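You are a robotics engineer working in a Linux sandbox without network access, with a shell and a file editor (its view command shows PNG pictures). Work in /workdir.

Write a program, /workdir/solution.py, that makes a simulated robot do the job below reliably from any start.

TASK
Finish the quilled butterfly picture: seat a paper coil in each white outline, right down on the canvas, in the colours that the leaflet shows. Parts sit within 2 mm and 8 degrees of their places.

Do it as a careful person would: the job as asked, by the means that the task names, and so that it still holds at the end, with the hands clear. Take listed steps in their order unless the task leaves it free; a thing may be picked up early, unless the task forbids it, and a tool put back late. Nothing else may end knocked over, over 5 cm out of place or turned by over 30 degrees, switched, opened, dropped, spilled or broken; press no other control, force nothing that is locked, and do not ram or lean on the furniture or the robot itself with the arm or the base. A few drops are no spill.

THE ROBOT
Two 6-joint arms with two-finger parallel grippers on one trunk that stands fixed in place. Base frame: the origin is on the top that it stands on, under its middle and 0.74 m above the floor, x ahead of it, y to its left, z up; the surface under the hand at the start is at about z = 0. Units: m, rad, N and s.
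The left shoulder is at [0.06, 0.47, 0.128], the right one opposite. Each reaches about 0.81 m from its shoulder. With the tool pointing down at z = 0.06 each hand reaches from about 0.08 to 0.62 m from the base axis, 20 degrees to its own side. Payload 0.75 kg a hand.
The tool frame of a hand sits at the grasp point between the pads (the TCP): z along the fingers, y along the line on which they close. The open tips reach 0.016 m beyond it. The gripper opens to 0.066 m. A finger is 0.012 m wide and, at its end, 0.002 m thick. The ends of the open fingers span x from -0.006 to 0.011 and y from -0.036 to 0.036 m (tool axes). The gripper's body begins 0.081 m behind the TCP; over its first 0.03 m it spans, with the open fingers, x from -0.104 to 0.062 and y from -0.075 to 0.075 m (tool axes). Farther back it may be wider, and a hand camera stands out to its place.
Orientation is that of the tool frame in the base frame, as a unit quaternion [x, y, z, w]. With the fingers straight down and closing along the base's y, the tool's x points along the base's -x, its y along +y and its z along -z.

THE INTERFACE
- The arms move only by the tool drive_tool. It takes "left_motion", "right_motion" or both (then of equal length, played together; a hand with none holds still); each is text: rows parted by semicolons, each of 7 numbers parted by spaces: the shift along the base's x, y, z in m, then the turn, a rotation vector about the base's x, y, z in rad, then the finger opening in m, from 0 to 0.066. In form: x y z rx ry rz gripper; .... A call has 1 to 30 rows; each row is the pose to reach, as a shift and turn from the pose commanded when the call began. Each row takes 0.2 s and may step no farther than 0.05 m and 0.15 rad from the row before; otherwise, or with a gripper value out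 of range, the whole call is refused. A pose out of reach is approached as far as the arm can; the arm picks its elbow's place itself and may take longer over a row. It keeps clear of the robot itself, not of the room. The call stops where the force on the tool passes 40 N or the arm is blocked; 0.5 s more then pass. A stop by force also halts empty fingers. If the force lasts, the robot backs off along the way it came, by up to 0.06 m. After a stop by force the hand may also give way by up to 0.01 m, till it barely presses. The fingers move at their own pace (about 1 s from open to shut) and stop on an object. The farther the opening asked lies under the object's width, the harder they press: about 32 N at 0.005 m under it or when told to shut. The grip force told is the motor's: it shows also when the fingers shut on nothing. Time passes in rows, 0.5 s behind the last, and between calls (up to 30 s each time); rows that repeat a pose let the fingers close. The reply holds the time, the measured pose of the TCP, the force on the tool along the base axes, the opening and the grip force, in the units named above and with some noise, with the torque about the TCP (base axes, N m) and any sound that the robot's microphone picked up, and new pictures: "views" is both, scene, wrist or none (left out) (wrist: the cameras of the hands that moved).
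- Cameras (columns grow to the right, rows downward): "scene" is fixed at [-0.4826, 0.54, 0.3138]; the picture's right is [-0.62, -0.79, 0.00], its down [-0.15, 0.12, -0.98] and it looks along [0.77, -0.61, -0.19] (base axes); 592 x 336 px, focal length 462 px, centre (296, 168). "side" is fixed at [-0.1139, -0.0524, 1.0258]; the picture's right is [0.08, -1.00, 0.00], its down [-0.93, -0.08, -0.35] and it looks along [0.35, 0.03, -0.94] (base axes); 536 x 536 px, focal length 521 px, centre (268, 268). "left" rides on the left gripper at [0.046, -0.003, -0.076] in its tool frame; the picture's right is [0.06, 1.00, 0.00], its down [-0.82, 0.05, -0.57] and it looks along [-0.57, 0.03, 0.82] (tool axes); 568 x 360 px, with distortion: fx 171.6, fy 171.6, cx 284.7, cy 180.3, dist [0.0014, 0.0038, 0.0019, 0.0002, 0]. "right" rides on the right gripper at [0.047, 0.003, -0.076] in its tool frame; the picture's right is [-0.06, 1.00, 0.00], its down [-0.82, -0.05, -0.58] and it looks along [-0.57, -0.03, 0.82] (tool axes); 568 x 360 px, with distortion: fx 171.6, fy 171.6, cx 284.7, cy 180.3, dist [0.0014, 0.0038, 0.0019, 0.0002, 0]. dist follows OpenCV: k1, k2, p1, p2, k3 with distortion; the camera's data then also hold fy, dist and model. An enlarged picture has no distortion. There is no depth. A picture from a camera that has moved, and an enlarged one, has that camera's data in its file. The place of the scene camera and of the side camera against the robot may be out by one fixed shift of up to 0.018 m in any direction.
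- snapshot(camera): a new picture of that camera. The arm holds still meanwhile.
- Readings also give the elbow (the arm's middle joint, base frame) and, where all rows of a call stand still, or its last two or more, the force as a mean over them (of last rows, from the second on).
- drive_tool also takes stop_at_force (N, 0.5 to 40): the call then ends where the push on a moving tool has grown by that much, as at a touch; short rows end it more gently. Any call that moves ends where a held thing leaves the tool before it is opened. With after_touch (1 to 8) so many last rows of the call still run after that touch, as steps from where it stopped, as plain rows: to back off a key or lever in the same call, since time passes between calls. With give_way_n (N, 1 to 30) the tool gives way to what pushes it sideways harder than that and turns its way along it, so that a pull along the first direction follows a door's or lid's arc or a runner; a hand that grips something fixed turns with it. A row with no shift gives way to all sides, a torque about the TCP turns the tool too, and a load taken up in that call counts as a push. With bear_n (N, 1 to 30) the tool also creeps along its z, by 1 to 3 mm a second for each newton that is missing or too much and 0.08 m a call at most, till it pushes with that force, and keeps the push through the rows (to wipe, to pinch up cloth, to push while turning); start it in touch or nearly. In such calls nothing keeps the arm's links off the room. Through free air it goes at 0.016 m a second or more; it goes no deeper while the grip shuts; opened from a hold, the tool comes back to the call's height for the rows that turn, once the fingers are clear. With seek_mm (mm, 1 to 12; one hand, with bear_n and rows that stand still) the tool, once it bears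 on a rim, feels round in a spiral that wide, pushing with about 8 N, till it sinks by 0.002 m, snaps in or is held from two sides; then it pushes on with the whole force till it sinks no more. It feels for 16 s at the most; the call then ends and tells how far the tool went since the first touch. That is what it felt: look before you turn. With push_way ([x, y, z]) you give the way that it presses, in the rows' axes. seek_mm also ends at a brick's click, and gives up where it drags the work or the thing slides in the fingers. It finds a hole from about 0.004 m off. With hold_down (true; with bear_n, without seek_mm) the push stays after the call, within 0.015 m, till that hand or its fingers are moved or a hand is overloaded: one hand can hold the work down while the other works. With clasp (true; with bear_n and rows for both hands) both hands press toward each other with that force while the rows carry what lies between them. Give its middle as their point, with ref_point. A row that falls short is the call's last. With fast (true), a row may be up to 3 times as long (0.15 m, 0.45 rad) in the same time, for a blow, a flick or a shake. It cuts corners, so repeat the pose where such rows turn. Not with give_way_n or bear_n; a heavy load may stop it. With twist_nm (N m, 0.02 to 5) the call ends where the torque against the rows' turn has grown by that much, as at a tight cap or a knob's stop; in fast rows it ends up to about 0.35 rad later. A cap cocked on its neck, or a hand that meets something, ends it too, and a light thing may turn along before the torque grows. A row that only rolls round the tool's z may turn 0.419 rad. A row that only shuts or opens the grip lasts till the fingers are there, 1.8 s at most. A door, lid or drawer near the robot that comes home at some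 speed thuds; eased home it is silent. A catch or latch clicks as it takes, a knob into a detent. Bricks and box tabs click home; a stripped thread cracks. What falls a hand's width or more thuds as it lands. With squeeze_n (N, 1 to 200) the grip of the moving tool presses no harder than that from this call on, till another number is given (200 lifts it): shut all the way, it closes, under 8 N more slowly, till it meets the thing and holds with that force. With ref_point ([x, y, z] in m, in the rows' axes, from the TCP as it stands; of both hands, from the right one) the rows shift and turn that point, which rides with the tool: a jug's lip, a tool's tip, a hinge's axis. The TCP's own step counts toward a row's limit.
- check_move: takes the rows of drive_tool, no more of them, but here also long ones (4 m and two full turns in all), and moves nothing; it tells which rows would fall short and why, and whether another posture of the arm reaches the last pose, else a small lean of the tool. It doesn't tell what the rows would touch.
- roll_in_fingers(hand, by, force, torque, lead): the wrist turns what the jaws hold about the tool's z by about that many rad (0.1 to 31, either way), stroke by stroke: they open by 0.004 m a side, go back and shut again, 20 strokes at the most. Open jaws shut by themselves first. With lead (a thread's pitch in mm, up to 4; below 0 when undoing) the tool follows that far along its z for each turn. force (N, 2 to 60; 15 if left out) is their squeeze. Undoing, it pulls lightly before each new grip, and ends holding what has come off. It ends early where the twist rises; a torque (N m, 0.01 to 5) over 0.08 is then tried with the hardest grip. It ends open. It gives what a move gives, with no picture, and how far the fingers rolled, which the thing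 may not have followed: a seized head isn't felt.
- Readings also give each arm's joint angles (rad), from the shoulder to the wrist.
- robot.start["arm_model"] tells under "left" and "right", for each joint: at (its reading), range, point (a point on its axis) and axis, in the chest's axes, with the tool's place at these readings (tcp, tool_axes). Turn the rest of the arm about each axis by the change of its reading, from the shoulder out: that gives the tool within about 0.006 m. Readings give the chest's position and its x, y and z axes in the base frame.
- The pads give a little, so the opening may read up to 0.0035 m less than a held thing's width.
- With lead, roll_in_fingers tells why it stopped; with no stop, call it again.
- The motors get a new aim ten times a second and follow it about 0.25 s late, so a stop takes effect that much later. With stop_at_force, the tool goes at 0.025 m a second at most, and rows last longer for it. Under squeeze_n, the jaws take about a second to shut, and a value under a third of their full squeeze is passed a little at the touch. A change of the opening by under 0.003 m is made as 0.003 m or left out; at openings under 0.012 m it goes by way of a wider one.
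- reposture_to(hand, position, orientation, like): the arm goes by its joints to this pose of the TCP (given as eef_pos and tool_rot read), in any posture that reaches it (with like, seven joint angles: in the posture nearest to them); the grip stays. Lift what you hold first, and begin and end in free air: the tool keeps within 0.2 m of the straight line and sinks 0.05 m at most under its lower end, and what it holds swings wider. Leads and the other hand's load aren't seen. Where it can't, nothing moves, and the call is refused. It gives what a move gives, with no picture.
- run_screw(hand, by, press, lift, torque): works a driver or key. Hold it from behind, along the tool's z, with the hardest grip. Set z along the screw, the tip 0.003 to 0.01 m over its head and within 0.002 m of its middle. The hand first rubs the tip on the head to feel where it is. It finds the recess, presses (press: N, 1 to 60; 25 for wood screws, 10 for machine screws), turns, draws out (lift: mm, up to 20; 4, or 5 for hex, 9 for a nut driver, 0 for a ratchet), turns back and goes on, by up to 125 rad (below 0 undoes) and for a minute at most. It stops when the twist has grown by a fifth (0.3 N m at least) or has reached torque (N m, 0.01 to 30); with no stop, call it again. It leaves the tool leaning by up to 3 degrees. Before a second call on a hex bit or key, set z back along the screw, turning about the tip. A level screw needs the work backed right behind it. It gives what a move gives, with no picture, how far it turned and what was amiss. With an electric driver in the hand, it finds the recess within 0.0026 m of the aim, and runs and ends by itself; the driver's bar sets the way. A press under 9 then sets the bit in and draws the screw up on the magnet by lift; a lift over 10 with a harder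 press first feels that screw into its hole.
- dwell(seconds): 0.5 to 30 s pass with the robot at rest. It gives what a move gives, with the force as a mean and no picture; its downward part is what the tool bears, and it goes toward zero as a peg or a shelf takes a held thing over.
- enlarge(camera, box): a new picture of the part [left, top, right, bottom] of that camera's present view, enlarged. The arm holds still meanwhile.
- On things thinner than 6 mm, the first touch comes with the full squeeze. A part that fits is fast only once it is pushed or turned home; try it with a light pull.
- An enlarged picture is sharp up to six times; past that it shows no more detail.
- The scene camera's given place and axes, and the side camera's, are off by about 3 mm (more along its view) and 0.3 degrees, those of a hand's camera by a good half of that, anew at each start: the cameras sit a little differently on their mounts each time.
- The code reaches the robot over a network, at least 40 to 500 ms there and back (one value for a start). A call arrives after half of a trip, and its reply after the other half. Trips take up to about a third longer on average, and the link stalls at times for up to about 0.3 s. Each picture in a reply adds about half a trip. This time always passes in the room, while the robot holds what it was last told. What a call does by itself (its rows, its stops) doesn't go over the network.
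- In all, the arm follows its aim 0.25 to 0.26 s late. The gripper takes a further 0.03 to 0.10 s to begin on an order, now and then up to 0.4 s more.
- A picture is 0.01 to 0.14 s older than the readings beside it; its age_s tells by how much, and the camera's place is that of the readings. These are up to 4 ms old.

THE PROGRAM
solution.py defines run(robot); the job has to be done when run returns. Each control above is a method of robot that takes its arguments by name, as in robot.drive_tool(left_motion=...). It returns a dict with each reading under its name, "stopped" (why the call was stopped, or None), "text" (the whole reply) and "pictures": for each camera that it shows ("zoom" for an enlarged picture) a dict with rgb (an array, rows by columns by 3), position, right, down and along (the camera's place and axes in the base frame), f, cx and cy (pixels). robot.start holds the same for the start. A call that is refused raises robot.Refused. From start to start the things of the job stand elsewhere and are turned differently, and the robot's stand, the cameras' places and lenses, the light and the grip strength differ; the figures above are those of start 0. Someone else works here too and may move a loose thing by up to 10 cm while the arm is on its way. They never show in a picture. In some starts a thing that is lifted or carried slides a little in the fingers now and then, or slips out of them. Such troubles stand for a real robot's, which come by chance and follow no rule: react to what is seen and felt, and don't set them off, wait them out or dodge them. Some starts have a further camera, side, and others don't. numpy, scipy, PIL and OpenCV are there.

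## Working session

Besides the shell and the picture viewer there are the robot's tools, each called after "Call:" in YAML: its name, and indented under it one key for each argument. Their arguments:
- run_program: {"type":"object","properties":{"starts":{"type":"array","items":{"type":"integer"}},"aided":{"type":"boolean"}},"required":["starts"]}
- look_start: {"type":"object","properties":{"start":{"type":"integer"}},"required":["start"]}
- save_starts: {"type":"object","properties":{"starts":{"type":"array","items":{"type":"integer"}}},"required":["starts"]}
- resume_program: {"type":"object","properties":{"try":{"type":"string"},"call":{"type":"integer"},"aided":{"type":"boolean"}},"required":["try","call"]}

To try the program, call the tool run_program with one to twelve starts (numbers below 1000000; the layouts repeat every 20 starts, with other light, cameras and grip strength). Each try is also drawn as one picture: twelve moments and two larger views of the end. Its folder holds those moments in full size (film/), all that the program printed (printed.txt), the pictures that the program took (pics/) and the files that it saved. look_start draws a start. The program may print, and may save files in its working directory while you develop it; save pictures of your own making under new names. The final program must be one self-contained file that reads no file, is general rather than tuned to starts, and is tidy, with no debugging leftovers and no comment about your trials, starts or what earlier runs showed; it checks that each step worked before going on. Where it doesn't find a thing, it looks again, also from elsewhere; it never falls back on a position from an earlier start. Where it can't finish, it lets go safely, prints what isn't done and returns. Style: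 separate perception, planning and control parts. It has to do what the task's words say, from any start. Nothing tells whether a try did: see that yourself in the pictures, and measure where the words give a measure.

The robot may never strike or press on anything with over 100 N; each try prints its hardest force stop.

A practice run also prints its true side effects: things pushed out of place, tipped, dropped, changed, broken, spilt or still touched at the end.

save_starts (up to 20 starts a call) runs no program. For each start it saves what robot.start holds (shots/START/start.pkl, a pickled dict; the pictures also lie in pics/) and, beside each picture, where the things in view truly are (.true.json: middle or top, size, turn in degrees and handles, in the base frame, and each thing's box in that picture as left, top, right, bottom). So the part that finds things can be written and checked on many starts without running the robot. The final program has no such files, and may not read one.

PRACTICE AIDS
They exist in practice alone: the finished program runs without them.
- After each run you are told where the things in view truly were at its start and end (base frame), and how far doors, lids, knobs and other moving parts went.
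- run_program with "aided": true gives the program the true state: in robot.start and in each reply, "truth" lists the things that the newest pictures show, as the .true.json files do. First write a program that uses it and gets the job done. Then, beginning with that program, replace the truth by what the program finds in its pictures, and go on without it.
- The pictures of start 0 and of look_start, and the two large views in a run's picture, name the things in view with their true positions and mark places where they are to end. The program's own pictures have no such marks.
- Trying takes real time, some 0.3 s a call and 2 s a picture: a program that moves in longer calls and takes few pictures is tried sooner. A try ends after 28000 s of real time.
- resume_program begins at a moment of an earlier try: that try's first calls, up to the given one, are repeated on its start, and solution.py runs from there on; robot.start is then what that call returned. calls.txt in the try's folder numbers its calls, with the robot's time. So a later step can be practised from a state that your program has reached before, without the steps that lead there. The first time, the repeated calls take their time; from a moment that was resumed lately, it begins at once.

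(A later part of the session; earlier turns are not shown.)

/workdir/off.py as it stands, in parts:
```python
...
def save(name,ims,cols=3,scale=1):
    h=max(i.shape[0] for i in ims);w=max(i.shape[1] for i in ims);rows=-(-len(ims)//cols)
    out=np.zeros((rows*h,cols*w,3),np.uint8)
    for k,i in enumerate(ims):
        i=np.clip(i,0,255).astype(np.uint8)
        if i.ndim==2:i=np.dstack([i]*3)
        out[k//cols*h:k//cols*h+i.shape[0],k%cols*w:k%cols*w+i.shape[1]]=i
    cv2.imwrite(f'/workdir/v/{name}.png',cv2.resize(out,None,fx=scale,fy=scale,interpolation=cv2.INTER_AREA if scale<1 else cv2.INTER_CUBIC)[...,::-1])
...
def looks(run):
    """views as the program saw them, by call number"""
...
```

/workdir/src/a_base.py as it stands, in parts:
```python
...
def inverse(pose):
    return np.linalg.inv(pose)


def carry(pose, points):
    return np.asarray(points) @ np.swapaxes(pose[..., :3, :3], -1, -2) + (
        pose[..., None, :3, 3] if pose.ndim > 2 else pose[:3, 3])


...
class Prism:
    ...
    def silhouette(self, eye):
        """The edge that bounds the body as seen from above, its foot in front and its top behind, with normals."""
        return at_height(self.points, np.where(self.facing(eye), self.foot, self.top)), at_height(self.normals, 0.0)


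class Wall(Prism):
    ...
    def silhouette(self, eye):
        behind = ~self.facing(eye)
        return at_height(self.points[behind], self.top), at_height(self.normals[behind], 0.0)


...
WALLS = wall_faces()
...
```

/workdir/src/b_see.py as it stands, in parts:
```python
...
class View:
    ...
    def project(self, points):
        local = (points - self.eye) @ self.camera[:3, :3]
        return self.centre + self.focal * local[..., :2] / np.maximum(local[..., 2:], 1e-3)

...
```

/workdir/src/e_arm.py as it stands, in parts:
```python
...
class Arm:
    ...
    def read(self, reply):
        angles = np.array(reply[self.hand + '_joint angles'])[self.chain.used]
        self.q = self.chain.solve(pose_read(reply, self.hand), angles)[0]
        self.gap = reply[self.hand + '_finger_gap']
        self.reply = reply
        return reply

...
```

```bash
cd /workdir; cat src/d_plan.py; cat src/e_arm.py
```

```text
# ======================================================================================================
# Planning: what is in the way, and which postures are good
# ======================================================================================================

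def solid(corners):
    """The faces of the convex hull of the corners, as rows of outward normal and offset."""
    return np.unique(ConvexHull(corners).equations.round(6), axis=0)


def post(foot, top, radius):
    ring = radius * at_height(heading(np.arange(10) * np.pi / 5), 0.0)
    return solid(np.vstack([ring + foot, ring + top]))


def distance_to(faces, points):
    return (points @ faces[:, :3].T + faces[:, 3]).max(-1)


def along_edges(corners, count):
    """Points on the closed line through the corners."""
    corners = np.array(corners, float)
    return np.linspace(corners, np.roll(corners, -1, 0), count, endpoint=False).reshape(-1, 3)


TRUNK = [post((0, 0, -0.01), (0, 0, 0.085), 0.05), post((0, 0, 0.07), (-0.1, 0, 0.5), 0.028)]
HAND_BODY = np.vstack([
    along_edges([(-0.03, -0.075, -0.081), (0.03, -0.075, -0.081), (0.03, 0.075, -0.081), (-0.03, 0.075, -0.081)], 5),
    along_edges([(-0.104, -0.025, -0.085), (-0.06, -0.025, -0.081),
                 (-0.06, 0.025, -0.081), (-0.104, 0.025, -0.085)], 2),
    box_corners((0.04,), (-0.016, 0.0, 0.016), (-0.066,)), box_corners((0.062,), (-0.016, 0.0, 0.016), (-0.075, -0.11)),
    box_corners((-0.03, 0.03), (-0.075, 0.075), (-0.111,)), box_corners((-0.104,), (-0.025, 0.025), (-0.14,)),
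    box_corners((-0.04, 0.04), (-0.04, 0.04), (-0.16, -0.23))])
FINGER = np.vstack([np.linspace((x0, y0, TIP_LENGTH), (x1, y1, -0.058), 7)
                    for x0, x1 in ((-0.005, -0.024), (0.007, 0.026)) for y0, y1 in ((0.0, 0.0), (0.002, 0.034))])
# The robot stops a hand short of its arm's foot: points of the hand, and how near to that foot each may come.
GUARDED = np.array([(0.002, 0.005, 0.009), (0.001, 0.005, -0.047), (-0.003, 0.065, -0.134), (-0.011, 0.0, -0.148)])
GUARD_DISTANCES = np.array([0.12, 0.144, 0.152, 0.191])
ARM_FOOT_HEIGHT = 0.042
SWING_LIMITS = np.radians([-64.0, 76.2])
FOREARM_RADIUS = 0.04
TRAVEL_HEIGHT = 0.048
NO_WAY = 1e3


class Space:
    """Judges true postures of the arms against what stands on the table."""

    def __init__(self, scene, calibration):
        self.scene, self.calibration = scene, calibration

    def clearance(self, hand, q, opening, spare=None):
        """The least distance of the fingers, and of the rest of the hand and the forearm, from anything."""
        chain = self.calibration.chains[hand]
        tool, joints, _ = chain.frames(q)
        half = np.broadcast_to(opening, q.shape[:-1])[..., None, None] / 2 * (0, 1, 0)
        fingers = carry(tool, np.concatenate([FINGER + half, (FINGER + half) * (1, -1, 1)], -2))
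        forearm = np.moveaxis(np.linspace(joints[..., 4, :], joints[..., 2, :], 6)[:4], 0, -2)
        points = np.concatenate([fingers, carry(tool, HAND_BODY), forearm], -2)
        x, y = chain.shoulder[:2]
        mount = [post((x, y, -0.01), (x, y, 0.012), 0.115), post((x, y, 0.0), (x, y, 0.2), 0.068)]
        distance = points[..., 2].copy()
        for faces in TRUNK + mount + self.scene.fixtures():
            distance = np.minimum(distance, distance_to(faces, points))
        for coil in self.scene.coils:
            if coil is not spare:
                near = norm(points - coil.pose[:3, 3]) < 0.06
                distance[near] = np.minimum(distance[near], coil.distance(points[near]))
        distance[..., -4:] -= FOREARM_RADIUS
        return distance[..., :2 * len(FINGER)].min(-1), distance[..., 2 * len(FINGER):].min(-1)

    def strain(self, hand, q, slack=0.0):
        """A cost that grows toward the joints' limits and toward the stretched elbow and wrist."""
        chain = self.calibration.chains[hand]
        read = q - self.calibration.offsets(hand)
        room = np.minimum(read - chain.limits[:, 0], chain.limits[:, 1] - read)
        room[..., 0] = 8 * np.minimum(read[..., 0] - SWING_LIMITS[0], SWING_LIMITS[1] - read[..., 0]) + 0.08
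        room[..., 2] = np.minimum(room[..., 2], read[..., 2] - 0.5)
        room[..., 4] = np.minimum(room[..., 4], read[..., 4] - 0.2)
        return np.where(room.min(-1) > 0.08 - slack, (np.clip(1 - room / 0.35, 0, 1) ** 2).sum(-1), NO_WAY)

    def crowding(self, hand, q, opening):
        """A cost that grows toward the places at which the robot stops the hand short of the foot of its arm."""
        chain = self.calibration.chains[hand]
        foot = carry(inverse(chain.tool(q - self.calibration.offsets(hand))), [(*chain.shoulder[:2], ARM_FOOT_HEIGHT)])
        foot[..., 1] = np.abs(foot[..., 1])
        points = GUARDED + np.asarray(opening)[..., None, None] / 2 * np.outer((1, 1, 0, 0), (0, 1, 0))
        room = (norm(points - foot) - GUARD_DISTANCES).min(-1)
        return np.where(room > -8 * MM, 12 * np.clip(1 - room / 0.02, 0, None) ** 2, NO_WAY)

    def rate(self, hand, poses, opening, spare=None, margin=0.0, slack=0.0):
        """The posture for each tool pose, and its cost. margin asks for more room, slack for less from the limits."""
        q, reached = self.calibration.chains[hand].solve(poses)
        cost = np.where(reached, self.strain(hand, q, slack) + self.crowding(hand, q, opening), NO_WAY)
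        fit = cost < NO_WAY
        fingers, body = self.clearance(hand, q[fit], np.broadcast_to(opening, fit.shape)[fit], spare)
        cost[fit] += np.where((fingers > 1 * MM + margin) & (body > 3 * MM + margin),
                              4 * np.clip(1 - (body - margin) / 0.02, 0, 1) ** 2, NO_WAY)
        return q, cost

    def sweep(self, hand, first, last, count=10):
        """Postures from first to last, with the tool's height and its distance from the shoulder running evenly."""
        chain = self.calibration.chains[hand]
        q = np.linspace(first, last, count)
        tools = chain.tool(q)
        arms = tools[:, :2, 3] - chain.shoulder[:2]
        tools[:, :2, 3] = chain.shoulder[:2] + unit(arms) * np.linspace(norm(arms[0]), norm(arms[-1]), count)[:, None]
        tools[:, 2, 3] = np.linspace(tools[0, 2, 3], tools[-1, 2, 3], count)
        even, reached = chain.solve(tools, q)
        good = reached.all() and (self.strain(hand, even[1:-1]) < NO_WAY).all()
        return even if good else q

    def route(self, hand, first, last, opening, spare=None):
        """Postures that lead clear of everything from first to last, as well as can be."""
        chain = self.calibration.chains[hand]
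        side = np.sign(chain.shoulder[1])
        hub = chain.solve(hand_pose(np.array([0.25, 0.22 * side, 0.13]), 0.0))[0]
        hub[5] = (first[5] + last[5]) / 2

        def lifted(q, height):
            above, reached = chain.solve(raised(chain.tool(q), height), q)
            return above if reached else q

        ends = np.minimum(*self.clearance(hand, np.array([first, last]), opening, spare))
        wanted, best = min(0.015, ends.min() - 2 * MM), (-np.inf, None)
        for height, via in ((0.0, []), (0.03, []), (0.08, []), (0.0, [hub]), (0.06, [hub])):
            stops = [first] + ([lifted(first, height)] + via + [lifted(last, height)] if height else via) + [last]
            way = np.vstack([self.sweep(hand, a, b, int(np.abs(a - b).max() / 0.12) + 3)[1:]
                             for a, b in zip(stops, stops[1:])])
            clear = np.minimum(*self.clearance(hand, way, opening, spare)).min()
            if clear >= wanted and (self.crowding(hand, way, opening) < NO_WAY).all():
                return way
            best = max(best, (clear, way), key=lambda option: option[0])
        return best[1] if best[0] > 0 else None

    def viewpoints(self, hand, point, distance, yaw=None, lean=0.0, opening=FULL_OPENING, near=None):
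        """Postures, best first, from which the hand camera sees the point clear of the fingers."""
        yaws, leans = (grid.ravel() for grid in np.meshgrid(np.arange(-12, 12) * np.pi / 12, np.arange(-3, 9) * 0.15))
        sight = self.calibration.mount(hand)[:3, 3] + distance * np.array([-np.sin(0.11), 0.0, np.cos(0.11)])
        poses = np.array([hand_pose(point, *turn) for turn in zip(yaws, leans)]) @ rigid(-sight)
        q, cost = self.rate(hand, poses, opening, margin=0.02)
        cost += 6 * (leans - lean) ** 2
        if yaw is not None:
            cost += 2 * wrap(yaws - yaw) ** 2
        if near is not None:
            cost += 0.1 * np.abs(q - near).max(-1)
        return [q[i] for i in np.argsort(cost)[:5] if cost[i] < NO_WAY]


# ======================================================================================================
# Planning: grasps, and which coil goes where
# ======================================================================================================

@dataclass(eq=False)
class Grasp:
    """A way to hold a coil: the tool's pose in the coil's frame, and the opening that clears the coil."""
    grip: np.ndarray
    opening: float
    cost: float


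def make_grasp(kind, yaw, lean, tip_height, cost, centred=False):
    """The pads meet the coil where it is widest, or at its middle; the fingers end tip_height over its foot."""
    middle = np.array([kind.centre if centred else 0.0, 0.0, 0.0])
    grip = hand_pose(middle, yaw, lean) @ rigid((-0.001 - 0.005 * np.sin(lean), 0.0, 3.5 * MM - TIP_LENGTH))
    grip = raised(grip, tip_height - carry(grip, FINGER)[:, 2].min())
    span = 2 * np.abs(carry(inverse(grip), kind.body.corners())[:, 1]).max()
    return Grasp(grip, min(span + 0.013, FULL_OPENING), cost + 5 * lean ** 2)


def seating_grasps(kind):
    """Grasps that leave the lower half of the coil free to enter its outline."""
    leans = (-0.5, -0.4, -0.3, -0.15, 0.0, 0.15, 0.3, 0.4, 0.5)
    across = (0.0, np.pi) if kind.symmetry else np.arange(8) * np.pi / 4
    grasps = [make_grasp(kind, yaw, lean, 8.5 * MM, 0.0) for yaw in across for lean in leans]
    if kind.symmetry:
        lengthwise = (-np.pi / 2, np.pi / 2)
        grasps += [make_grasp(kind, yaw, lean, 8.5 * MM, 5.0, True) for yaw in lengthwise for lean in leans]
    return grasps


def fetching_grasps(kind):
    """Grasps that only have to bring a coil to a better place. Askew ones turn the coil as they close."""
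    leans = np.r_[-0.6:0.61:0.15, 0.68:1.01:0.04]
    if not kind.symmetry:
        return [make_grasp(kind, yaw, lean, 5.5 * MM, 0.0) for yaw in np.arange(12) * np.pi / 6 for lean in leans]
    askew = np.arange(-4, 5) * (0.1 if kind is LEAF else 0.19)
    return ([make_grasp(kind, side + turn, lean, 5.5 * MM, 8 * turn ** 2 * (3 if kind is LEAF else 1))
             for side in (0.0, np.pi) for turn in askew for lean in leans]
            + [make_grasp(kind, side + turn, lean, 5.5 * MM, 3.0 + 20 * turn ** 2, True)
               for side in (-np.pi / 2, np.pi / 2) for turn in (-0.15, 0.0, 0.15) for lean in leans])


def righting_grasps(kind):
    """Grasps across a toppled coil. The high and the narrow ones reach it between other coils."""
    grasps = [make_grasp(kind, yaw, lean, height * MM, 0.5 * (height - 5.5), True)
              for yaw in (0.0, np.pi) for lean in np.arange(-4, 7) * 0.15 for height in (5.5, 9.0, 12.5, 16.0)]
    return grasps + [replace(grasp, opening=COIL_HEIGHT + 8 * MM, cost=grasp.cost + 2) for grasp in grasps]


RIGHTING_GRASPS = {kind: righting_grasps(kind) for kind in KINDS}
SEATING_GRASPS = {kind: seating_grasps(kind) for kind in KINDS}
FETCHING_GRASPS = {kind: fetching_grasps(kind) for kind in KINDS}


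@dataclass
class Move:
    """One hand takes a coil and sets it down at the goal, which is an outline or a place on the way to it."""
    cost: float
    coil: object
    hand: str
    grasp: Grasp
    goal: np.ndarray
    outline: object = None


class Planner:
    RELAY_COST = 2.0

    def __init__(self, scene, space):
        self.scene, self.space = scene, space
        self.setbacks = {hand: [] for hand in HANDS}

    def avoid(self, hand, tool):
        """Makes tool poses like this one, at which something went wrong, cost more from now on."""
        self.setbacks[hand].append(tool)

    def costs(self, hand, grasps, poses, coil, release=False):
        """The cost of each grasp (rows) on the coil at each pose (columns), with room to rise from it."""
        tools = poses[None] @ np.array([grasp.grip for grasp in grasps])[:, None]
        openings = np.array([grasp.opening - release * 0.005 for grasp in grasps])[:, None]
        q, cost = self.space.rate(hand, tools, openings, coil)
        fit = cost < NO_WAY
        if fit.any():
            for tool in self.setbacks[hand]:
                change = offset(tool, tools[fit])
                cost[fit] += 5 * np.exp(-(norm(change[:, :3]) / 0.02) ** 2 - (norm(change[:, 3:]) / 0.3) ** 2)
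            tools[..., 2, 3] += np.maximum(TRAVEL_HEIGHT - poses[:, 2, 3], 0.02)
            above, reached = self.space.calibration.chains[hand].solve(tools[fit], q[fit])
            cost[fit] += np.where(reached, 0.5 * self.space.strain(hand, above), NO_WAY)
        return np.where(cost < NO_WAY / 2, cost, NO_WAY)

    def seatings(self, coil, outline):
        """For each hand, the cost of each seating grasp at the outline and the pose in which it seats the coil."""
        goals = self.scene.place_of(outline) @ coil.kind.equivalents
        grasps = SEATING_GRASPS[coil.kind]
        table = {}
        for hand in HANDS:
            cost = self.costs(hand, grasps, goals, coil, release=True)
            table[hand] = (cost.min(1) + [grasp.cost for grasp in grasps], goals[cost.argmin(1)])
        return table

    def direct_moves(self, coil, outline):
        grasps = SEATING_GRASPS[coil.kind]
        moves = []
        for hand, (seat, goals) in self.seatings(coil, outline).items():
            cost = seat + self.costs(hand, grasps, coil.pose[None], coil)[:, 0]
            moves += [Move(cost[i], coil, hand, grasps[i], goals[i], outline) for i in np.flatnonzero(cost < NO_WAY)]
        return sorted(moves, key=lambda move: move.cost)

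    def free_poses(self, coil):
        """Poses at which the coil can be put down; where no place is free, it can stay at its own."""
        own = (*coil.pose[:2, 3], self.scene.ground(coil.middle))
        return np.array([planar(x, y, yaw, z) for x, y, z in self.scene.free_spots(coil) or [own]
                         for yaw in np.arange(12) * np.pi / 6])

    def relay_moves(self, coil, outline):
        """Moves to a free place from which the coil can be seated, or failing that, to one nearer the middle."""
        poses = self.free_poses(coil)
        onward = 30 + 50 * norm(poses[:, :2, 3] - (0.27, 0.0))
        for hand, (seat, _) in self.seatings(coil, outline).items():
            best = [i for i in np.argsort(seat)[:4] if seat[i] < NO_WAY]
            if best:
                again = self.costs(hand, [SEATING_GRASPS[coil.kind][i] for i in best], poses, coil)
                onward = np.minimum(onward, (again + seat[best, None]).min(0))
        grasps = (RIGHTING_GRASPS if coil.toppled else FETCHING_GRASPS)[coil.kind]
        moves = []
        for hand in HANDS:
            take = self.costs(hand, grasps, coil.pose[None], coil)[:, 0] + [grasp.cost for grasp in grasps]
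            best = [i for i in np.argsort(take)[:6] if take[i] < NO_WAY]
            if best:
                cost = self.costs(hand, [grasps[i] for i in best], poses, coil, release=True) + take[best, None]
                cost += onward + self.RELAY_COST + 10 * poses[:, 2, 3] + norm(poses[:, :2, 3] - coil.pose[:2, 3])
                moves += [Move(row.min(), coil, hand, grasps[i], poses[row.argmin()])
                          for i, row in zip(best, cost) if row.min() < NO_WAY]
        return moves

    def resting_place(self, hand, grasp, coil):
        """A free place near the held coil at which the hand can put it down, or None."""
        poses = self.free_poses(coil)
        cost = self.costs(hand, [grasp], poses, coil, release=True)[0]
        cost += 10 * poses[:, 2, 3] + 5 * norm(poses[:, :2, 3] - coil.pose[:2, 3])
        return poses[cost.argmin()] if cost.min() < NO_WAY else None

    def next_move(self, coils, outlines):
        """Pairs coils with outlines and gives the best move for the pair that is easiest now, or None."""
        direct = {(i, j): [] if coil.toppled else self.direct_moves(coil, outline)
                  for i, coil in enumerate(coils) for j, outline in enumerate(outlines)
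                  if outline.takes(coil) and not self.scene.is_covered(outline, coil)}
        costs = np.full((len(coils), len(outlines)), NO_WAY)
        for (i, j), moves in direct.items():
            costs[i, j] = min(moves[0].cost if moves else NO_WAY, self.RELAY_COST + 1) + 10 * coils[i].failures
        pairs = [pair for pair in zip(*linear_sum_assignment(costs)) if pair in direct]
        for i, j in sorted(pairs, key=lambda pair: costs[pair] - 20 * coils[pair[0]].toppled):
            moves = direct[i, j]
            if not moves or moves[0].cost > self.RELAY_COST:
                moves = moves + self.relay_moves(coils[i], outlines[j])
            if moves:
                return min(moves, key=lambda move: move.cost)
        return None


# ======================================================================================================
# Control: one arm
# ======================================================================================================

def pose_read(reply, hand):
    return rigid(reply[hand + '_eef_pos'], Rotation.from_quat(reply[hand + '_tool_rot']).as_rotvec())


class Arm:
    """Moves one arm by joint angles as its motors read them. The aim is what the motors are told."""
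    SAG = np.array([0.0, 3.3, 2.2, 0.0, 0.0, 0.0]) * 1e-3
    PLAY = np.array([2.0, 8.0, 4.0, 2.5, 4.0, 3.0]) * 1e-3
    PLAY_PER_LOAD = np.array([0.0, 1.5, 1.2, 0.0, 0.0, 0.0]) * 1e-3
    SQUEEZE = 20.0

    def __init__(self, robot, hand, calibration):
        self.robot, self.hand, self.calibration = robot, hand, calibration
        self.chain = calibration.chains[hand]
        self.opening = FULL_OPENING
        self.read(robot.start)
        self.aim, self.adrift = self.q, False
        self.lens = robot.start['pictures'][hand]

    def read(self, reply):
        angles = np.array(reply[self.hand + '_joint angles'])[self.chain.used]
        self.q = self.chain.solve(pose_read(reply, self.hand), angles)[0]
        self.gap = reply[self.hand + '_finger_gap']
        self.reply = reply
        return reply

    @property
    def offsets(self):
        return self.calibration.offsets(self.hand)

    @property
    def tool(self):
        return self.chain.tool(self.q + self.offsets)

    def angles_for(self, pose, near=None):
        return self.chain.solve(pose, (self.q if near is None else near) + self.offsets)[0] - self.offsets

    def lag(self, q, way):
        """How far the aim has to lie beyond q for joints that move that way."""
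        load = self.chain.gravity(q)
        return -self.SAG * load + way * (self.PLAY + self.PLAY_PER_LOAD * np.abs(load))

    def reposture(self, aim):
        """Goes to an aim by the joints; unlike rows, this does not build on the aim before."""
        pose = self.chain.tool(aim)
        like = np.zeros(self.chain.count)
        like[self.chain.used] = aim
        self.read(self.robot.reposture_to(hand=self.hand, position=pose[:3, 3].tolist(), like=like.tolist(),
                                          orientation=Rotation.from_matrix(pose[:3, :3]).as_quat().tolist()))
        self.aim = aim

    def regain_aim(self):
        """After a call that was cut short the aim is not known exactly, until a reposture sets it anew."""
        self.aim = self.q + self.lag(self.q, 0)
        with suppress(self.robot.Refused):
            self.reposture(self.aim)
            self.adrift = False

    def play(self, aims, opening=None, **options):
        """Runs through the aims, one row each, and tells whether it got to the last."""
        self.opening = self.opening if opening is None else opening
        aims, cut = np.array(aims), False
        while len(aims) and not cut:
            rows = offset(self.chain.tool(self.aim), self.chain.tool(aims[:30]))
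            rows = rows[:max(1, np.argmax(np.r_[norm(rows[:, 3:]) > 2.0, True]))]
            text = ';'.join(' '.join('%.5f' % value for value in (*row, self.opening)) for row in rows)
            self.read(self.robot.drive_tool(**{self.hand + '_motion': text}, views='none', **options))
            self.aim, aims = aims[len(rows) - 1], aims[len(rows):]
            cut = bool(self.reply['stopped']) or 'out of reach' in self.reply['text']
            if cut: print('# CUT', ncall(), self.reply['stopped'], [l for l in self.reply['text'].split('\n') if 'out of reach' in l])  #D
        self.adrift = self.adrift or cut
        if self.adrift:
            self.regain_aim()
        return not cut

    def rows_to(self, aims, step=0.04):
        """The way through the aims, cut into rows that are short enough."""
        rows, last = [], self.aim
        for aim in aims:
            tools = self.chain.tool(np.linspace(last, aim, 9))
            way = offset(tools[:-1], tools[1:])
            count = int(8 * max(norm(way[:, :3]).max() / step, norm(way[:, 3:]).max() / 0.12)) + 1
            rows += list(np.linspace(last, aim, count + 1)[1:])
            last = aim
        return rows

    def follow(self, postures, step=0.04, opening=None, **options):
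        """Runs through the postures, with sag and play allowed for."""
        postures = np.array(postures)
        ways = np.clip(np.diff(np.vstack([self.q, postures]), axis=0) / 0.004, -1, 1)
        return self.play(self.rows_to(postures + self.lag(postures, ways), step), opening, **options)

    def go(self, goal, **options):
        """Takes the tool along a short straight line."""
        tool, postures = self.tool, [self.q]
        for part in (1 / 3, 2 / 3, 1.0):
            postures.append(self.angles_for(nudged(tool, part * offset(tool, goal), tool[:3, 3]), postures[-1]))
        return self.follow(postures[1:], **options)

    def shift(self, step):
        """Shifts the aim without turning it. The joints follow this most truly where they keep their direction."""
        parts = np.linspace(0, 1, int(norm(step) / 0.005) + 2)[1:]
        poses = np.array([rigid(part * step) for part in parts]) @ self.chain.tool(self.aim)
        return self.play(self.chain.solve(poses, self.aim)[0])

    def rise(self, height):
        return self.go(raised(self.tool, height))

    def grip(self, opening):
        self.play([self.aim] * 2, opening, squeeze_n=self.SQUEEZE)

    def look(self, point, width):
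        """A view of the point that is about that wide there."""
        local = carry(inverse(self.tool @ self.calibration.mount(self.hand)), point)
        scale, whole = self.lens['f'] / max(local[2], 0.02), np.flip(self.lens['rgb'].shape[:2])
        size = whole * np.clip(scale * width / whole[0], 1 / 6, 1.0)
        corner = np.clip((self.lens['cx'], self.lens['cy']) + scale * local[:2] - size / 2, 0, whole - size)
        box = np.round(np.r_[corner, corner + size]).astype(int).tolist()
        picture = self.robot.enlarge(camera=self.hand, box=box)['pictures']['zoom']
        return self.calibration.view(self.hand, picture, self.q, self.gap)
```

```bash
cd /workdir; R=runs/053_start845005; grep -n "=====\|CUT" $R/trace.txt | tail -14 | cut -c1-220; sed -n '277,281p;319,327p' $R/calls.txt | cut -c1-200; echo; R=runs/053_start840000; awk '/===== 249/,/final/' $R/trace.txt | cut -c1-170 | head -80; cat off.py; cat src/dev.py
```

```text
168:===== 199 left petal pink cost 0.00 4 [171.28 148.17   0.96   0.     0.   150.82] [  1.    0.   24.5   0.  180.    0. ]
190:===== 219 right leaf green cost 5.45 10 [ 263.04 -350.89    0.89    0.      0.     49.29] [   0.     -3.24   25.26 -118.03 -118.03  -17.84]
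212:===== 239 right wing orange cost 4.70 None [ 184.99 -403.      0.89   -0.     -0.   -117.07] [ -4.07   1.62  22.08 167.83 -32.28  38.41]
224:===== 257 right wing orange cost 0.00 8 [ 270.5  -199.01    0.79    0.      0.      0.64] [  1.    0.   24.5   0.  180.    0. ]
246:===== 277 right petal pink cost 19.68 None [ 108.69 -356.67    0.89    0.      0.     50.91] [   4.07    1.62   22.08   29.19 -151.76    6.68]
247:# CUT 278 None ["right hand out of reach, approached as far as the arm can: row 7 (row 7: the arm would meet the robot's body; short by 0.003 m and 0.0 rad)"]
248:===== 281 right petal purple cost 4.22 None [  35.79 -221.04    0.89    0.      0.     43.32] [   3.83   -0.74   22.66 -168.2    16.03   52.03]
263:===== 299 right petal purple cost 0.00 6 [ 170.91 -209.86    1.12    0.      0.      0.11] [  1.    0.   24.5   0.  180.    0. ]
285:===== 319 right petal pink cost 23.81 None [ 107.96 -357.21    0.89    0.      0.     51.15] [   4.68    3.     21.53   41.19 -140.59   12.74]
286:# CUT 320 None ["right hand out of reach, approached as far as the arm can: row 10 (row 10: the arm would meet the robot's body; short by 0.006 m and 0.017 rad)"]
287:===== 323 right petal pink cost 24.27 5 [ 108.2  -356.46    0.89    0.      0.     51.51] [   4.77    0.     24.94   -0.   -151.35   -0.  ]
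288:# CUT 324 None ["right hand out of reach, approached as far as the arm can: row 18 (row 18: the arm would meet the robot's body; short by 0.014 m and 0.052 rad)"]
289:===== 327 right petal pink cost 25.94 None [ 108.66 -356.83    0.89    0.      0.     51.95] [   5.01   -2.     21.92 -157.21   30.23   62.79]
306:===== 345 right petal pink cost 0.11 5 [ 170.6 -210.8    0.7    0.     0.     0. ] [   2.12    0.     25.07   -0.   -171.41   -0.  ]
277 393.5 s enlarge
278 396.5 s drive_tool
279 397.3 s reposture_to
280 400.5 s drive_tool
281 400.6 s enlarge
319 458.6 s enlarge
320 462.1 s drive_tool
321 462.9 s reposture_to
322 468.0 s drive_tool
323 468.1 s enlarge
324 473.9 s drive_tool
325 474.8 s reposture_to
326 477.2 s drive_tool
327 477.4 s enlarge

===== 249 right leaf green cost 2.64 None [ 320.28 -229.01   -0.33    0.      0.    137.65] [  1.    0.   21.5   0.  180.    0. ]
    251 spiral 0.93 [-0.96  0.55  1.27 -0.54 -0.56  0.  ]
    253 spiral 0.93 [-0.34 -1.04  0.2  -0.37 -0.59  0.23]
    stage [ -1.24  -0.83 -17.41  -0.23   0.06   0.17]
    down [-0.11 -0.56  0.47 -0.24  0.05  0.15]
    grip 0.0198 17.5
    257 spiral 0.92 [-0.39 -0.12 -0.95 -0.2  -0.17 -0.02]
    260 spiral 0.86 [-0.41  0.05 -0.43 -0.26  0.39 -0.17]
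    260 spiral 0.86 False
    lower [-0.45 -0.04  5.14 -0.19 -0.02 -0.03] [1.5, 2.0, 3.3]
    lower [-0.25  0.42 -0.46 -0.2  -0.02 -0.03] [1.3, 0.5, 5.9]
    266 spiral 0.93 [ 0.41 -0.42 -0.2  -0.4  -0.71  0.28]
===== 266 left leaf green cost 0.45 10 [380.41 -50.42  -0.2    0.     0.   150.28] [   3.24    0.     25.26   -0.   -162.81   -0.  ]
    271 spiral 0.96 [-0.53 -0.63 -0.5  -0.52 -0.56  0.2 ]
    273 spiral 0.95 [ 0.46  0.2   0.12 -0.55 -0.7  -0.12]
    stage [  1.07   0.41 -17.06   0.08  -0.13  -0.15]
    down [ 0.08 -0.6   1.   -0.04 -0.12  0.07]
    grip 0.0197 17.2
    277 spiral 0.94 [ 0.95  1.76 -0.06 -0.16 -0.59  0.02]
  -- 278 [0. 0.]
    282 spiral 0.79 [-0.03 -0.23  0.29 -1.1  -0.1  -0.47]
    282 spiral 0.79 False
    exact (38, 1.0) [ 0.07  0.28 -0.57  0.06 -0.06  0.37]
    canvas None None
    284 spiral 0.82 [ 0.1  -0.4   0.62 -0.45 -0.25 -0.2 ]
    284 spiral 0.82 False
    exact (38, 1.0) [ 0.    0.34 -0.52  0.22  0.14  0.21]
    canvas None None
    hover [ -0.47   0.69 -16.8    0.38   0.1   -0.12] tips 6.0
    lower [ 0.03 -0.71  8.53 -0.34  0.44  0.4 ] [1.4, -2.8, 2.8]
    lower [-1.06 -1.18  1.94 -0.51  0.77  0.28] [1.0, 0.9, 9.2]
    287 spiral 0.92 [-0.14 -0.53  0.04 -4.    1.15  0.09]
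    287 contact [-1.31 -1.07  1.44  0.07  4.72  0.6 ] foot 3.6
  -- 288 [0. 0.]
    290 spiral 0.86 [-0.31 -0.55  0.77 -1.7   0.65 -0.29]
    290 spiral 0.86 False
    exact (39, 1.0) [ 0.05  0.26 -0.42  0.26 -0.19 -0.02]
    canvas None None
    292 spiral 0.87 [-0.01 -0.4   0.53 -0.55  0.32  0.09]
    exact (39, 1.0) [ 0.07  0.37 -0.5   0.29 -0.25 -0.11]
    canvas None None
    hover [ -0.01   0.09 -14.34   0.17  -0.03   0.02] tips 6.7
    lower [-1.55 -0.64 11.14 -0.07  0.26  0.13] [0.3, 0.0, 3.6]
    lower [-1.12 -0.95  1.57 -0.28  0.66  0.22] [1.9, -1.8, 8.1]
    295 spiral 0.91 [-0.1  -0.89  0.59 -4.63  0.9   0.24]
    295 contact [-1.68 -1.02  1.63 -0.45  5.05  0.37] foot 3.9
  -- 296 [-0.6  0. ]
    298 spiral 0.89 [-0.05 -0.64  0.86 -1.43 -0.05  0.35]
    exact (38, 1.0) [-0.05  0.37 -0.46  0.06  0.21 -0.37]
    canvas (28, 1.0) [ 0.44  1.16 -0.48 -0.    0.02  0.25]
    300 spiral 0.90 [ 0.19 -0.45  0.5  -0.23 -0.39  0.42]
    exact (38, 1.0) [-0.06  0.44 -0.52  0.08  0.24 -0.42]
    canvas None None
    hover [ -0.3    1.03 -17.46   0.5    0.02   0.04] tips 6.6
    lower [-0.96 -0.29  8.64 -0.17  0.57 -0.1 ] [0.3, -2.4, 3.4]
    lower [-0.13 -0.51  0.75 -0.31  0.74 -0.  ] [2.3, -2.4, 10.4]
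    303 spiral 0.92 [-0.06 -0.61  1.31 -3.42  0.67  0.23]
    303 contact [-0.95 -0.41  1.51 -0.04  4.18 -0.19] foot 3.4
  -- 304 [0.6 0. ]
    308 spiral 0.86 [ 0.5   0.08  0.77 -0.11 -0.4   0.36]
    308 spiral 0.86 False
    lower [-0.19 -0.35  6.17 -0.09  0.01 -0.3 ] [0.0, -2.4, 3.8]
    lower [-0.27  0.52 -0.38  0.03 -0.01 -0.35] [0.6, -3.4, 13.2]
    314 spiral 0.94 [-0.1  -1.05 -0.18 -0.16 -0.79 -0.45]
===== 317 left leaf green cost 0.45 10 [169.9   58.95  16.29   0.     0.   179.56] [ -1.33   0.    25.85   0.   162.81   0.  ]
    320 spiral 0.93 [ 0.47  0.35  0.73  0.05 -0.39  0.2 ]
    322 spiral 0.92 [ 0.41 -0.09 -0.02 -0.05 -0.37 -0.05]
    stage [ -0.5   -0.36 -16.85  -0.07   0.22   0.26]
    down [-0.25  0.46 -0.18  0.04  0.18  0.25]
    grip 0.0195 16.8
    326 spiral 0.88 [-0.33 -0.26 -0.24  0.04  0.06  0.09]
  -- 327 [0. 0.]
    329 spiral 0.86 [-0.04 -0.68 -0.86  0.06  0.72 -2.44]
    329 spiral 0.86 False
    exact (41, 1.0) [-0.4  -0.15 -0.2   0.12  0.24  0.76]
    canvas (34, 0.97) [0.86 0.64 0.02 0.   0.09 0.22]
    331 spiral 0.85 [ 0.24  0.33  0.29  0.08  0.37 -0.7 ]
    331 spiral 0.85 False
    exact (40, 1.0) [-0.3  -0.27 -0.24  0.08  0.22  0.46]
    canvas (39, 0.97) [ 0.39  0.34 -0.02 -0.   -0.02  0.07]
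import pickle,sys,time,json,glob,os
SRC=[f for f in('a_base','b_see','c_coil','c0_spiral','c1_leaflet','c2_scene','d_plan','e_arm') if os.path.exists(f'/workdir/src/{f}.py')]
exec('from builtins import *\n'+''.join(open('/workdir/src/'+f+'.py').read() for f in SRC))
np.set_printoptions(precision=3,suppress=True,linewidth=200)
U=np.array([1e3,1e3,1e3,57.3,57.3,57.3])
KN={'round coil':ROUND,'petal coil':PETAL,'wing coil':WING,'leaf coil':LEAF}
def load(run):
    L=pickle.load(open(f'/workdir/runs/{run}/log.pkl','rb'));st=L[0]['r']
    cal=Calibration({h:Chain(st,h) for h in HANDS},{h:inverse(pose_read(st,h))@camera_pose(st['pictures'][h]) for h in HANDS},{h:Exposure(st['pictures'][h]) for h in HANDS})
    pics=[];last={h:st for h in HANDS};n=0
    for e in L[1:]:
        if e['tag']=='cal': cal.values=e['values']
        if 'kw' in e:
            n+=1
            for h in HANDS:
                if h+'_eef_pos' in e['r']: last[h]=e['r']
            if e['tag']=='enlarge':
                h=e['kw']['camera'];r=last[h]
                pics.append(dict(n=n,h=h,pic=e['r']['pictures']['zoom'],q=np.array(r[h+'_joint angles'])[cal.chains[h].used],gap=r[h+'_finger_gap'],what='cal',truth=e['r'].get('truth'),box=e['kw']['box']))
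        if e['tag']=='view': pics[-1]['what']=e['what']
    return L,st,cal,pics
def mk(cal,p): return cal.view(p['h'],p['pic'],p['q'],p['gap'])
def save(name,ims,cols=3,scale=1):
    h=max(i.shape[0] for i in ims);w=max(i.shape[1] for i in ims);rows=-(-len(ims)//cols)
    out=np.zeros((rows*h,cols*w,3),np.uint8)
    for k,i in enumerate(ims):
        i=np.clip(i,0,255).astype(np.uint8)
        if i.ndim==2:i=np.dstack([i]*3)
        out[k//cols*h:k//cols*h+i.shape[0],k%cols*w:k%cols*w+i.shape[1]]=i
    cv2.imwrite(f'/workdir/v/{name}.png',cv2.resize(out,None,fx=scale,fy=scale,interpolation=cv2.INTER_AREA if scale<1 else cv2.INTER_CUBIC)[...,::-1])
def recal(run,verbose=False):
    L,st,cal,pics=load(run)
    f=f'/tmp/cal_{run}.pkl'
    if os.path.exists(f) and not verbose:
        cal.values,cal.gains=pickle.load(open(f,'rb'));return L,st,cal,pics
    c=cal.values[24:28].copy();cal.values=cal.values*0;cal.values[24:28]=c
    for p in pics:
        if p['what']=='cal':
            v=mk(cal,p);fit=sight_canvas(v,cal.canvas)
            if verbose: print(run,p['h'],fit and (fit.visible,round(fit.share,2)))
            if fit and fit.share>.9: cal.add(v,fit)
    pickle.dump((cal.values,cal.gains),open(f,'wb'))
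    return L,st,cal,pics
def true_pose(t):
    k=KN[t['name']];return planar(*t['centre'][:2],np.radians(t['yaw']+180))@rigid((-k.centre,0,0))
def true_leaflet(T):
    l=[t for t in T if t['name']=='leaflet'][0];return planar(*l['centre'][:2],np.radians(l['yaw']))@rigid((0,-.0965,0))
def draw(v,coils,col=(0,255,255)):
    im=np.clip(v.rgb,0,255).astype(np.uint8).copy()
    for c in coils:
        e,_=c.kind.body.silhouette(carry(inverse(c.pose),v.eye))
        for p in v.project(carry(c.pose,e)): cv2.circle(im,(int(round(p[0])),int(round(p[1]))),1 if v.pixel_size(c.middle)<.0005 else 0,col,-1)
    return im
WANT={(ROUND,'yellow'),(PETAL,'pink'),(PETAL,'purple'),(WING,'orange'),(LEAF,'green')}
def looks(run):
    """views as the program saw them, by call number"""
    L=pickle.load(open(f'/workdir/runs/{run}/log.pkl','rb'));st=L[0]['r']
    cal=Calibration({h:Chain(st,h) for h in HANDS},{h:inverse(pose_read(st,h))@camera_pose(st['pictures'][h]) for h in HANDS},{h:Exposure(st['pictures'][h]) for h in HANDS})
    out={};n=0
    for e in L[1:]:
        if 'kw' in e:
            n+=1
            if e['tag']=='enlarge': pic=e['r']['pictures']['zoom']
        if e['tag']=='look':
            cal.values=e['values'];cal.gains=e['gains'];cal.exposures[e['h']].gains=e['gains'][e['h']];v=cal.view(e['h'],pic,e['q'],e['gap']);v.canvas=cal.canvas;v.width=e['width'];v.point=e['point'];out[n]=v
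    cal.sightings={'left':[1]}
    return L,cal,out


# ---- development wrapper ----
import pickle as _pickle, traceback as _tb
np.set_printoptions(precision=2, suppress=True, linewidth=200)
U=np.array([1e3,1e3,1e3,57.3,57.3,57.3])
def show(T): return np.r_[T[:3,3]*1e3,np.degrees(turn_of(T))]
_LOG = []
STAT = []
def note(tag, **kw): _LOG.append(dict(tag=tag, **kw))
def ncall(): return sum('kw' in e for e in _LOG)
class _Logged:
    def __init__(s, robot): s._r = robot; s.start = robot.start; s.Refused = robot.Refused; _LOG.append(dict(tag='start', r=robot.start))
    def __getattr__(s, name):
        f = getattr(s._r, name)
        def call(**kw):
            r = f(**kw); _LOG.append(dict(tag=name, kw=kw, r=r)); return r
        return call
_look=Arm.look
def _look2(s,point,width):
    v=_look(s,point,width);note('look',h=s.hand,point=point,width=width,values=s.calibration.values.copy(),gains={h:e.gains.copy() for h,e in s.calibration.exposures.items()},q=v.q,gap=s.gap);return v
Arm.look=_look2
_play=Arm.play
def _play2(s,aims,*a,**k):
    q0,aim0=s.q,s.aim;ok=_play(s,aims,*a,**k);note('play',h=s.hand,q0=q0,aim0=aim0,aims=np.array(aims),q=s.q,aim=s.aim,ok=ok,opts=k);return ok
Arm.play=_play2
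_run = run
def run(robot):
    import sys,contextlib
    f=open('trace.txt','w')
    try:
        with contextlib.redirect_stdout(f): _run(_Logged(robot))
    finally:
        f.write('# '+' '.join(STAT)+' || %d calls\n'%ncall());f.close();print(''.join(l for l in open('trace.txt') if l.startswith(('#','Not done'))))
        _pickle.dump(_LOG, open('log.pkl', 'wb'))
```

```bash
cd /workdir; grep -n "def canvas_in" -A22 src/c2_scene.py; grep -n "def fit_edges" -A48 src/b_see.py; cat > /tmp/a14.py <<'EOF'
exec(open('/workdir/off.py').read())
L,cal,V=looks('053_start840000')
ims=[]
for n in (282,284,298,300,329,331):
    v=V[n];im=np.clip(v.rgb,0,255).astype(np.uint8).copy()
    e,_=WALLS.silhouette(carry(inverse(v.canvas),v.eye))
    for p in v.project(carry(v.canvas,e)): cv2.circle(im,(int(round(p[0])),int(round(p[1]))),1,(255,0,0),-1)
    ims.append(im)
save('c840',ims,3,.9)
EOF
OMP_NUM_THREADS=1 python3 /tmp/a14.py
```

```text
151:    def canvas_in(self, view, expected):
152-        """The canvas as this view shows it, since it has play in its frame and the calibration is not exact."""
153-        fit = fit_canvas(view, expected, spreads(1.5 * MM, 1 * MM, 0.004, 0.004), 2.5 * MM, self.tops(), 12)
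154-        note('canvas', before=expected, pose=fit and fit.pose, bodies=self.tops())  #D
155-        print('    canvas', fit and (fit.visible, round(fit.share, 2)), fit and offset(expected @ inverse(fit.pose) @ rigid(fit.pivot), rigid(fit.pivot)) * U)  #D
156-        if not fit: STAT.append('c')  #D
157-        return fit.pose if fit else expected
158-
159-    def check_seat(self, view, canvas, outline, coil):
160-        """Enters the coil as seated, and tells so, if the view shows it in the outline of a canvas at that pose."""
161-        goal = canvas @ outline.pose
162-        seen = replace(coil, pose=goal)
163-        if not (follow_coil(view, seen, spreads(5 * MM, 3 * MM, SLIGHT_TILT, 0.05)) and looks_seated(view, seen, goal)):
164-            return False
165-        outline.coil, coil.pose = coil, self.place_of(outline)
166-        return True
167-
168-    def ground(self, point):
169-        """The height of the table, the frame or the canvas under the point."""
170-        canvas = self.calibration.canvas
171-        beyond = (np.abs(carry(inverse(canvas), point)[:2]) - CANVAS_SIZE / 2).max()
172-        return canvas[2, 3] + (CANVAS_TOP if beyond < 0 else FRAME_TOP if beyond < FRAME_WIDTH else 0.0)
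173-
108:def fit_edges(view, channel, prism, pose, pivot, spread, search, strength, tolerance):
109-    """Moves a prism from its expected pose onto the falling edges of the channel (NaN where hidden).
110-
111-    spread says how far it may be shifted and turned about the pivot, search how far off its edges may be
112-    at first, strength what counts as an edge and tolerance how near an edge has to end up to match."""
113-    prior = np.diag(np.asarray(spread, float) ** -2)
114-    pixel = view.pixel_size(pivot)
115-    last = max(3, int(round(2 * tolerance / pixel)))
116-    reaches = np.round(np.geomspace(np.clip(search / pixel, last, 40), last, 6)).astype(int)
117-    step, fitted = np.zeros(6), pose
118-    for reach in reaches:
119-        edge, normals = prism.silhouette(carry(inverse(fitted), view.eye))
120-        normals = normals @ fitted[:3, :3].T
121-        pixels, across, fall = trace_edges(view, channel, carry(fitted, edge), normals, fitted[:3, 2], reach)
122-        visible = np.isfinite(fall)
123-        found = np.nan_to_num(fall) > strength
124-        edge, pixels, across = edge[found], pixels[found], across[found]
125-        for _ in range(4):
126-            points = carry(fitted, edge)
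127-            local = (points - view.eye) @ view.camera[:3, :3]
128-            error = ((view.project(points) - pixels) * across).sum(1)
129-            slope = np.c_[across, -(across * local[:, :2]).sum(1) / local[:, 2]] * view.focal / local[:, 2:]
130-            slope = slope @ view.camera[:3, :3].T
131-            jacobian = np.c_[slope, np.cross(points - pivot - step[:3], slope)]
132-            weight = 1 / (1 + (error / (0.25 * reach)) ** 2) / (reach / 3) ** 2
133-            information = jacobian.T @ (weight[:, None] * jacobian)
134-            step = step - np.linalg.solve(information + prior, jacobian.T @ (weight * error) + prior @ step)
135-            fitted = nudged(pose, step, pivot)
136-    matched = np.abs(error) < max(1.0, tolerance / pixel)
137-    return Fit(fitted, pivot, information, int(visible.sum()), int(matched.sum()))
138-
139-
140-def masked(channel, hidden, blur=0.6):
141-    return np.where(hidden, np.nan, cv2.GaussianBlur(channel, (0, 0), blur))
142-
143-
144-def table_grid(low, high, cell, z):
145-    """Points of a level map whose rows run along y and whose columns run along x."""
146-    xs, ys = np.meshgrid(np.arange(low[0], high[0], cell), np.arange(low[1], high[1], cell))
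147-    return at_height(np.stack([xs, ys], -1), z)
148-
149-
150-# ======================================================================================================
151-# Perception: the canvas, and the calibration of the arms on it
152-# ======================================================================================================
153-
154-CANVAS_BLUE = np.array([0.293, 0.318, 0.389])
155-
156-
```

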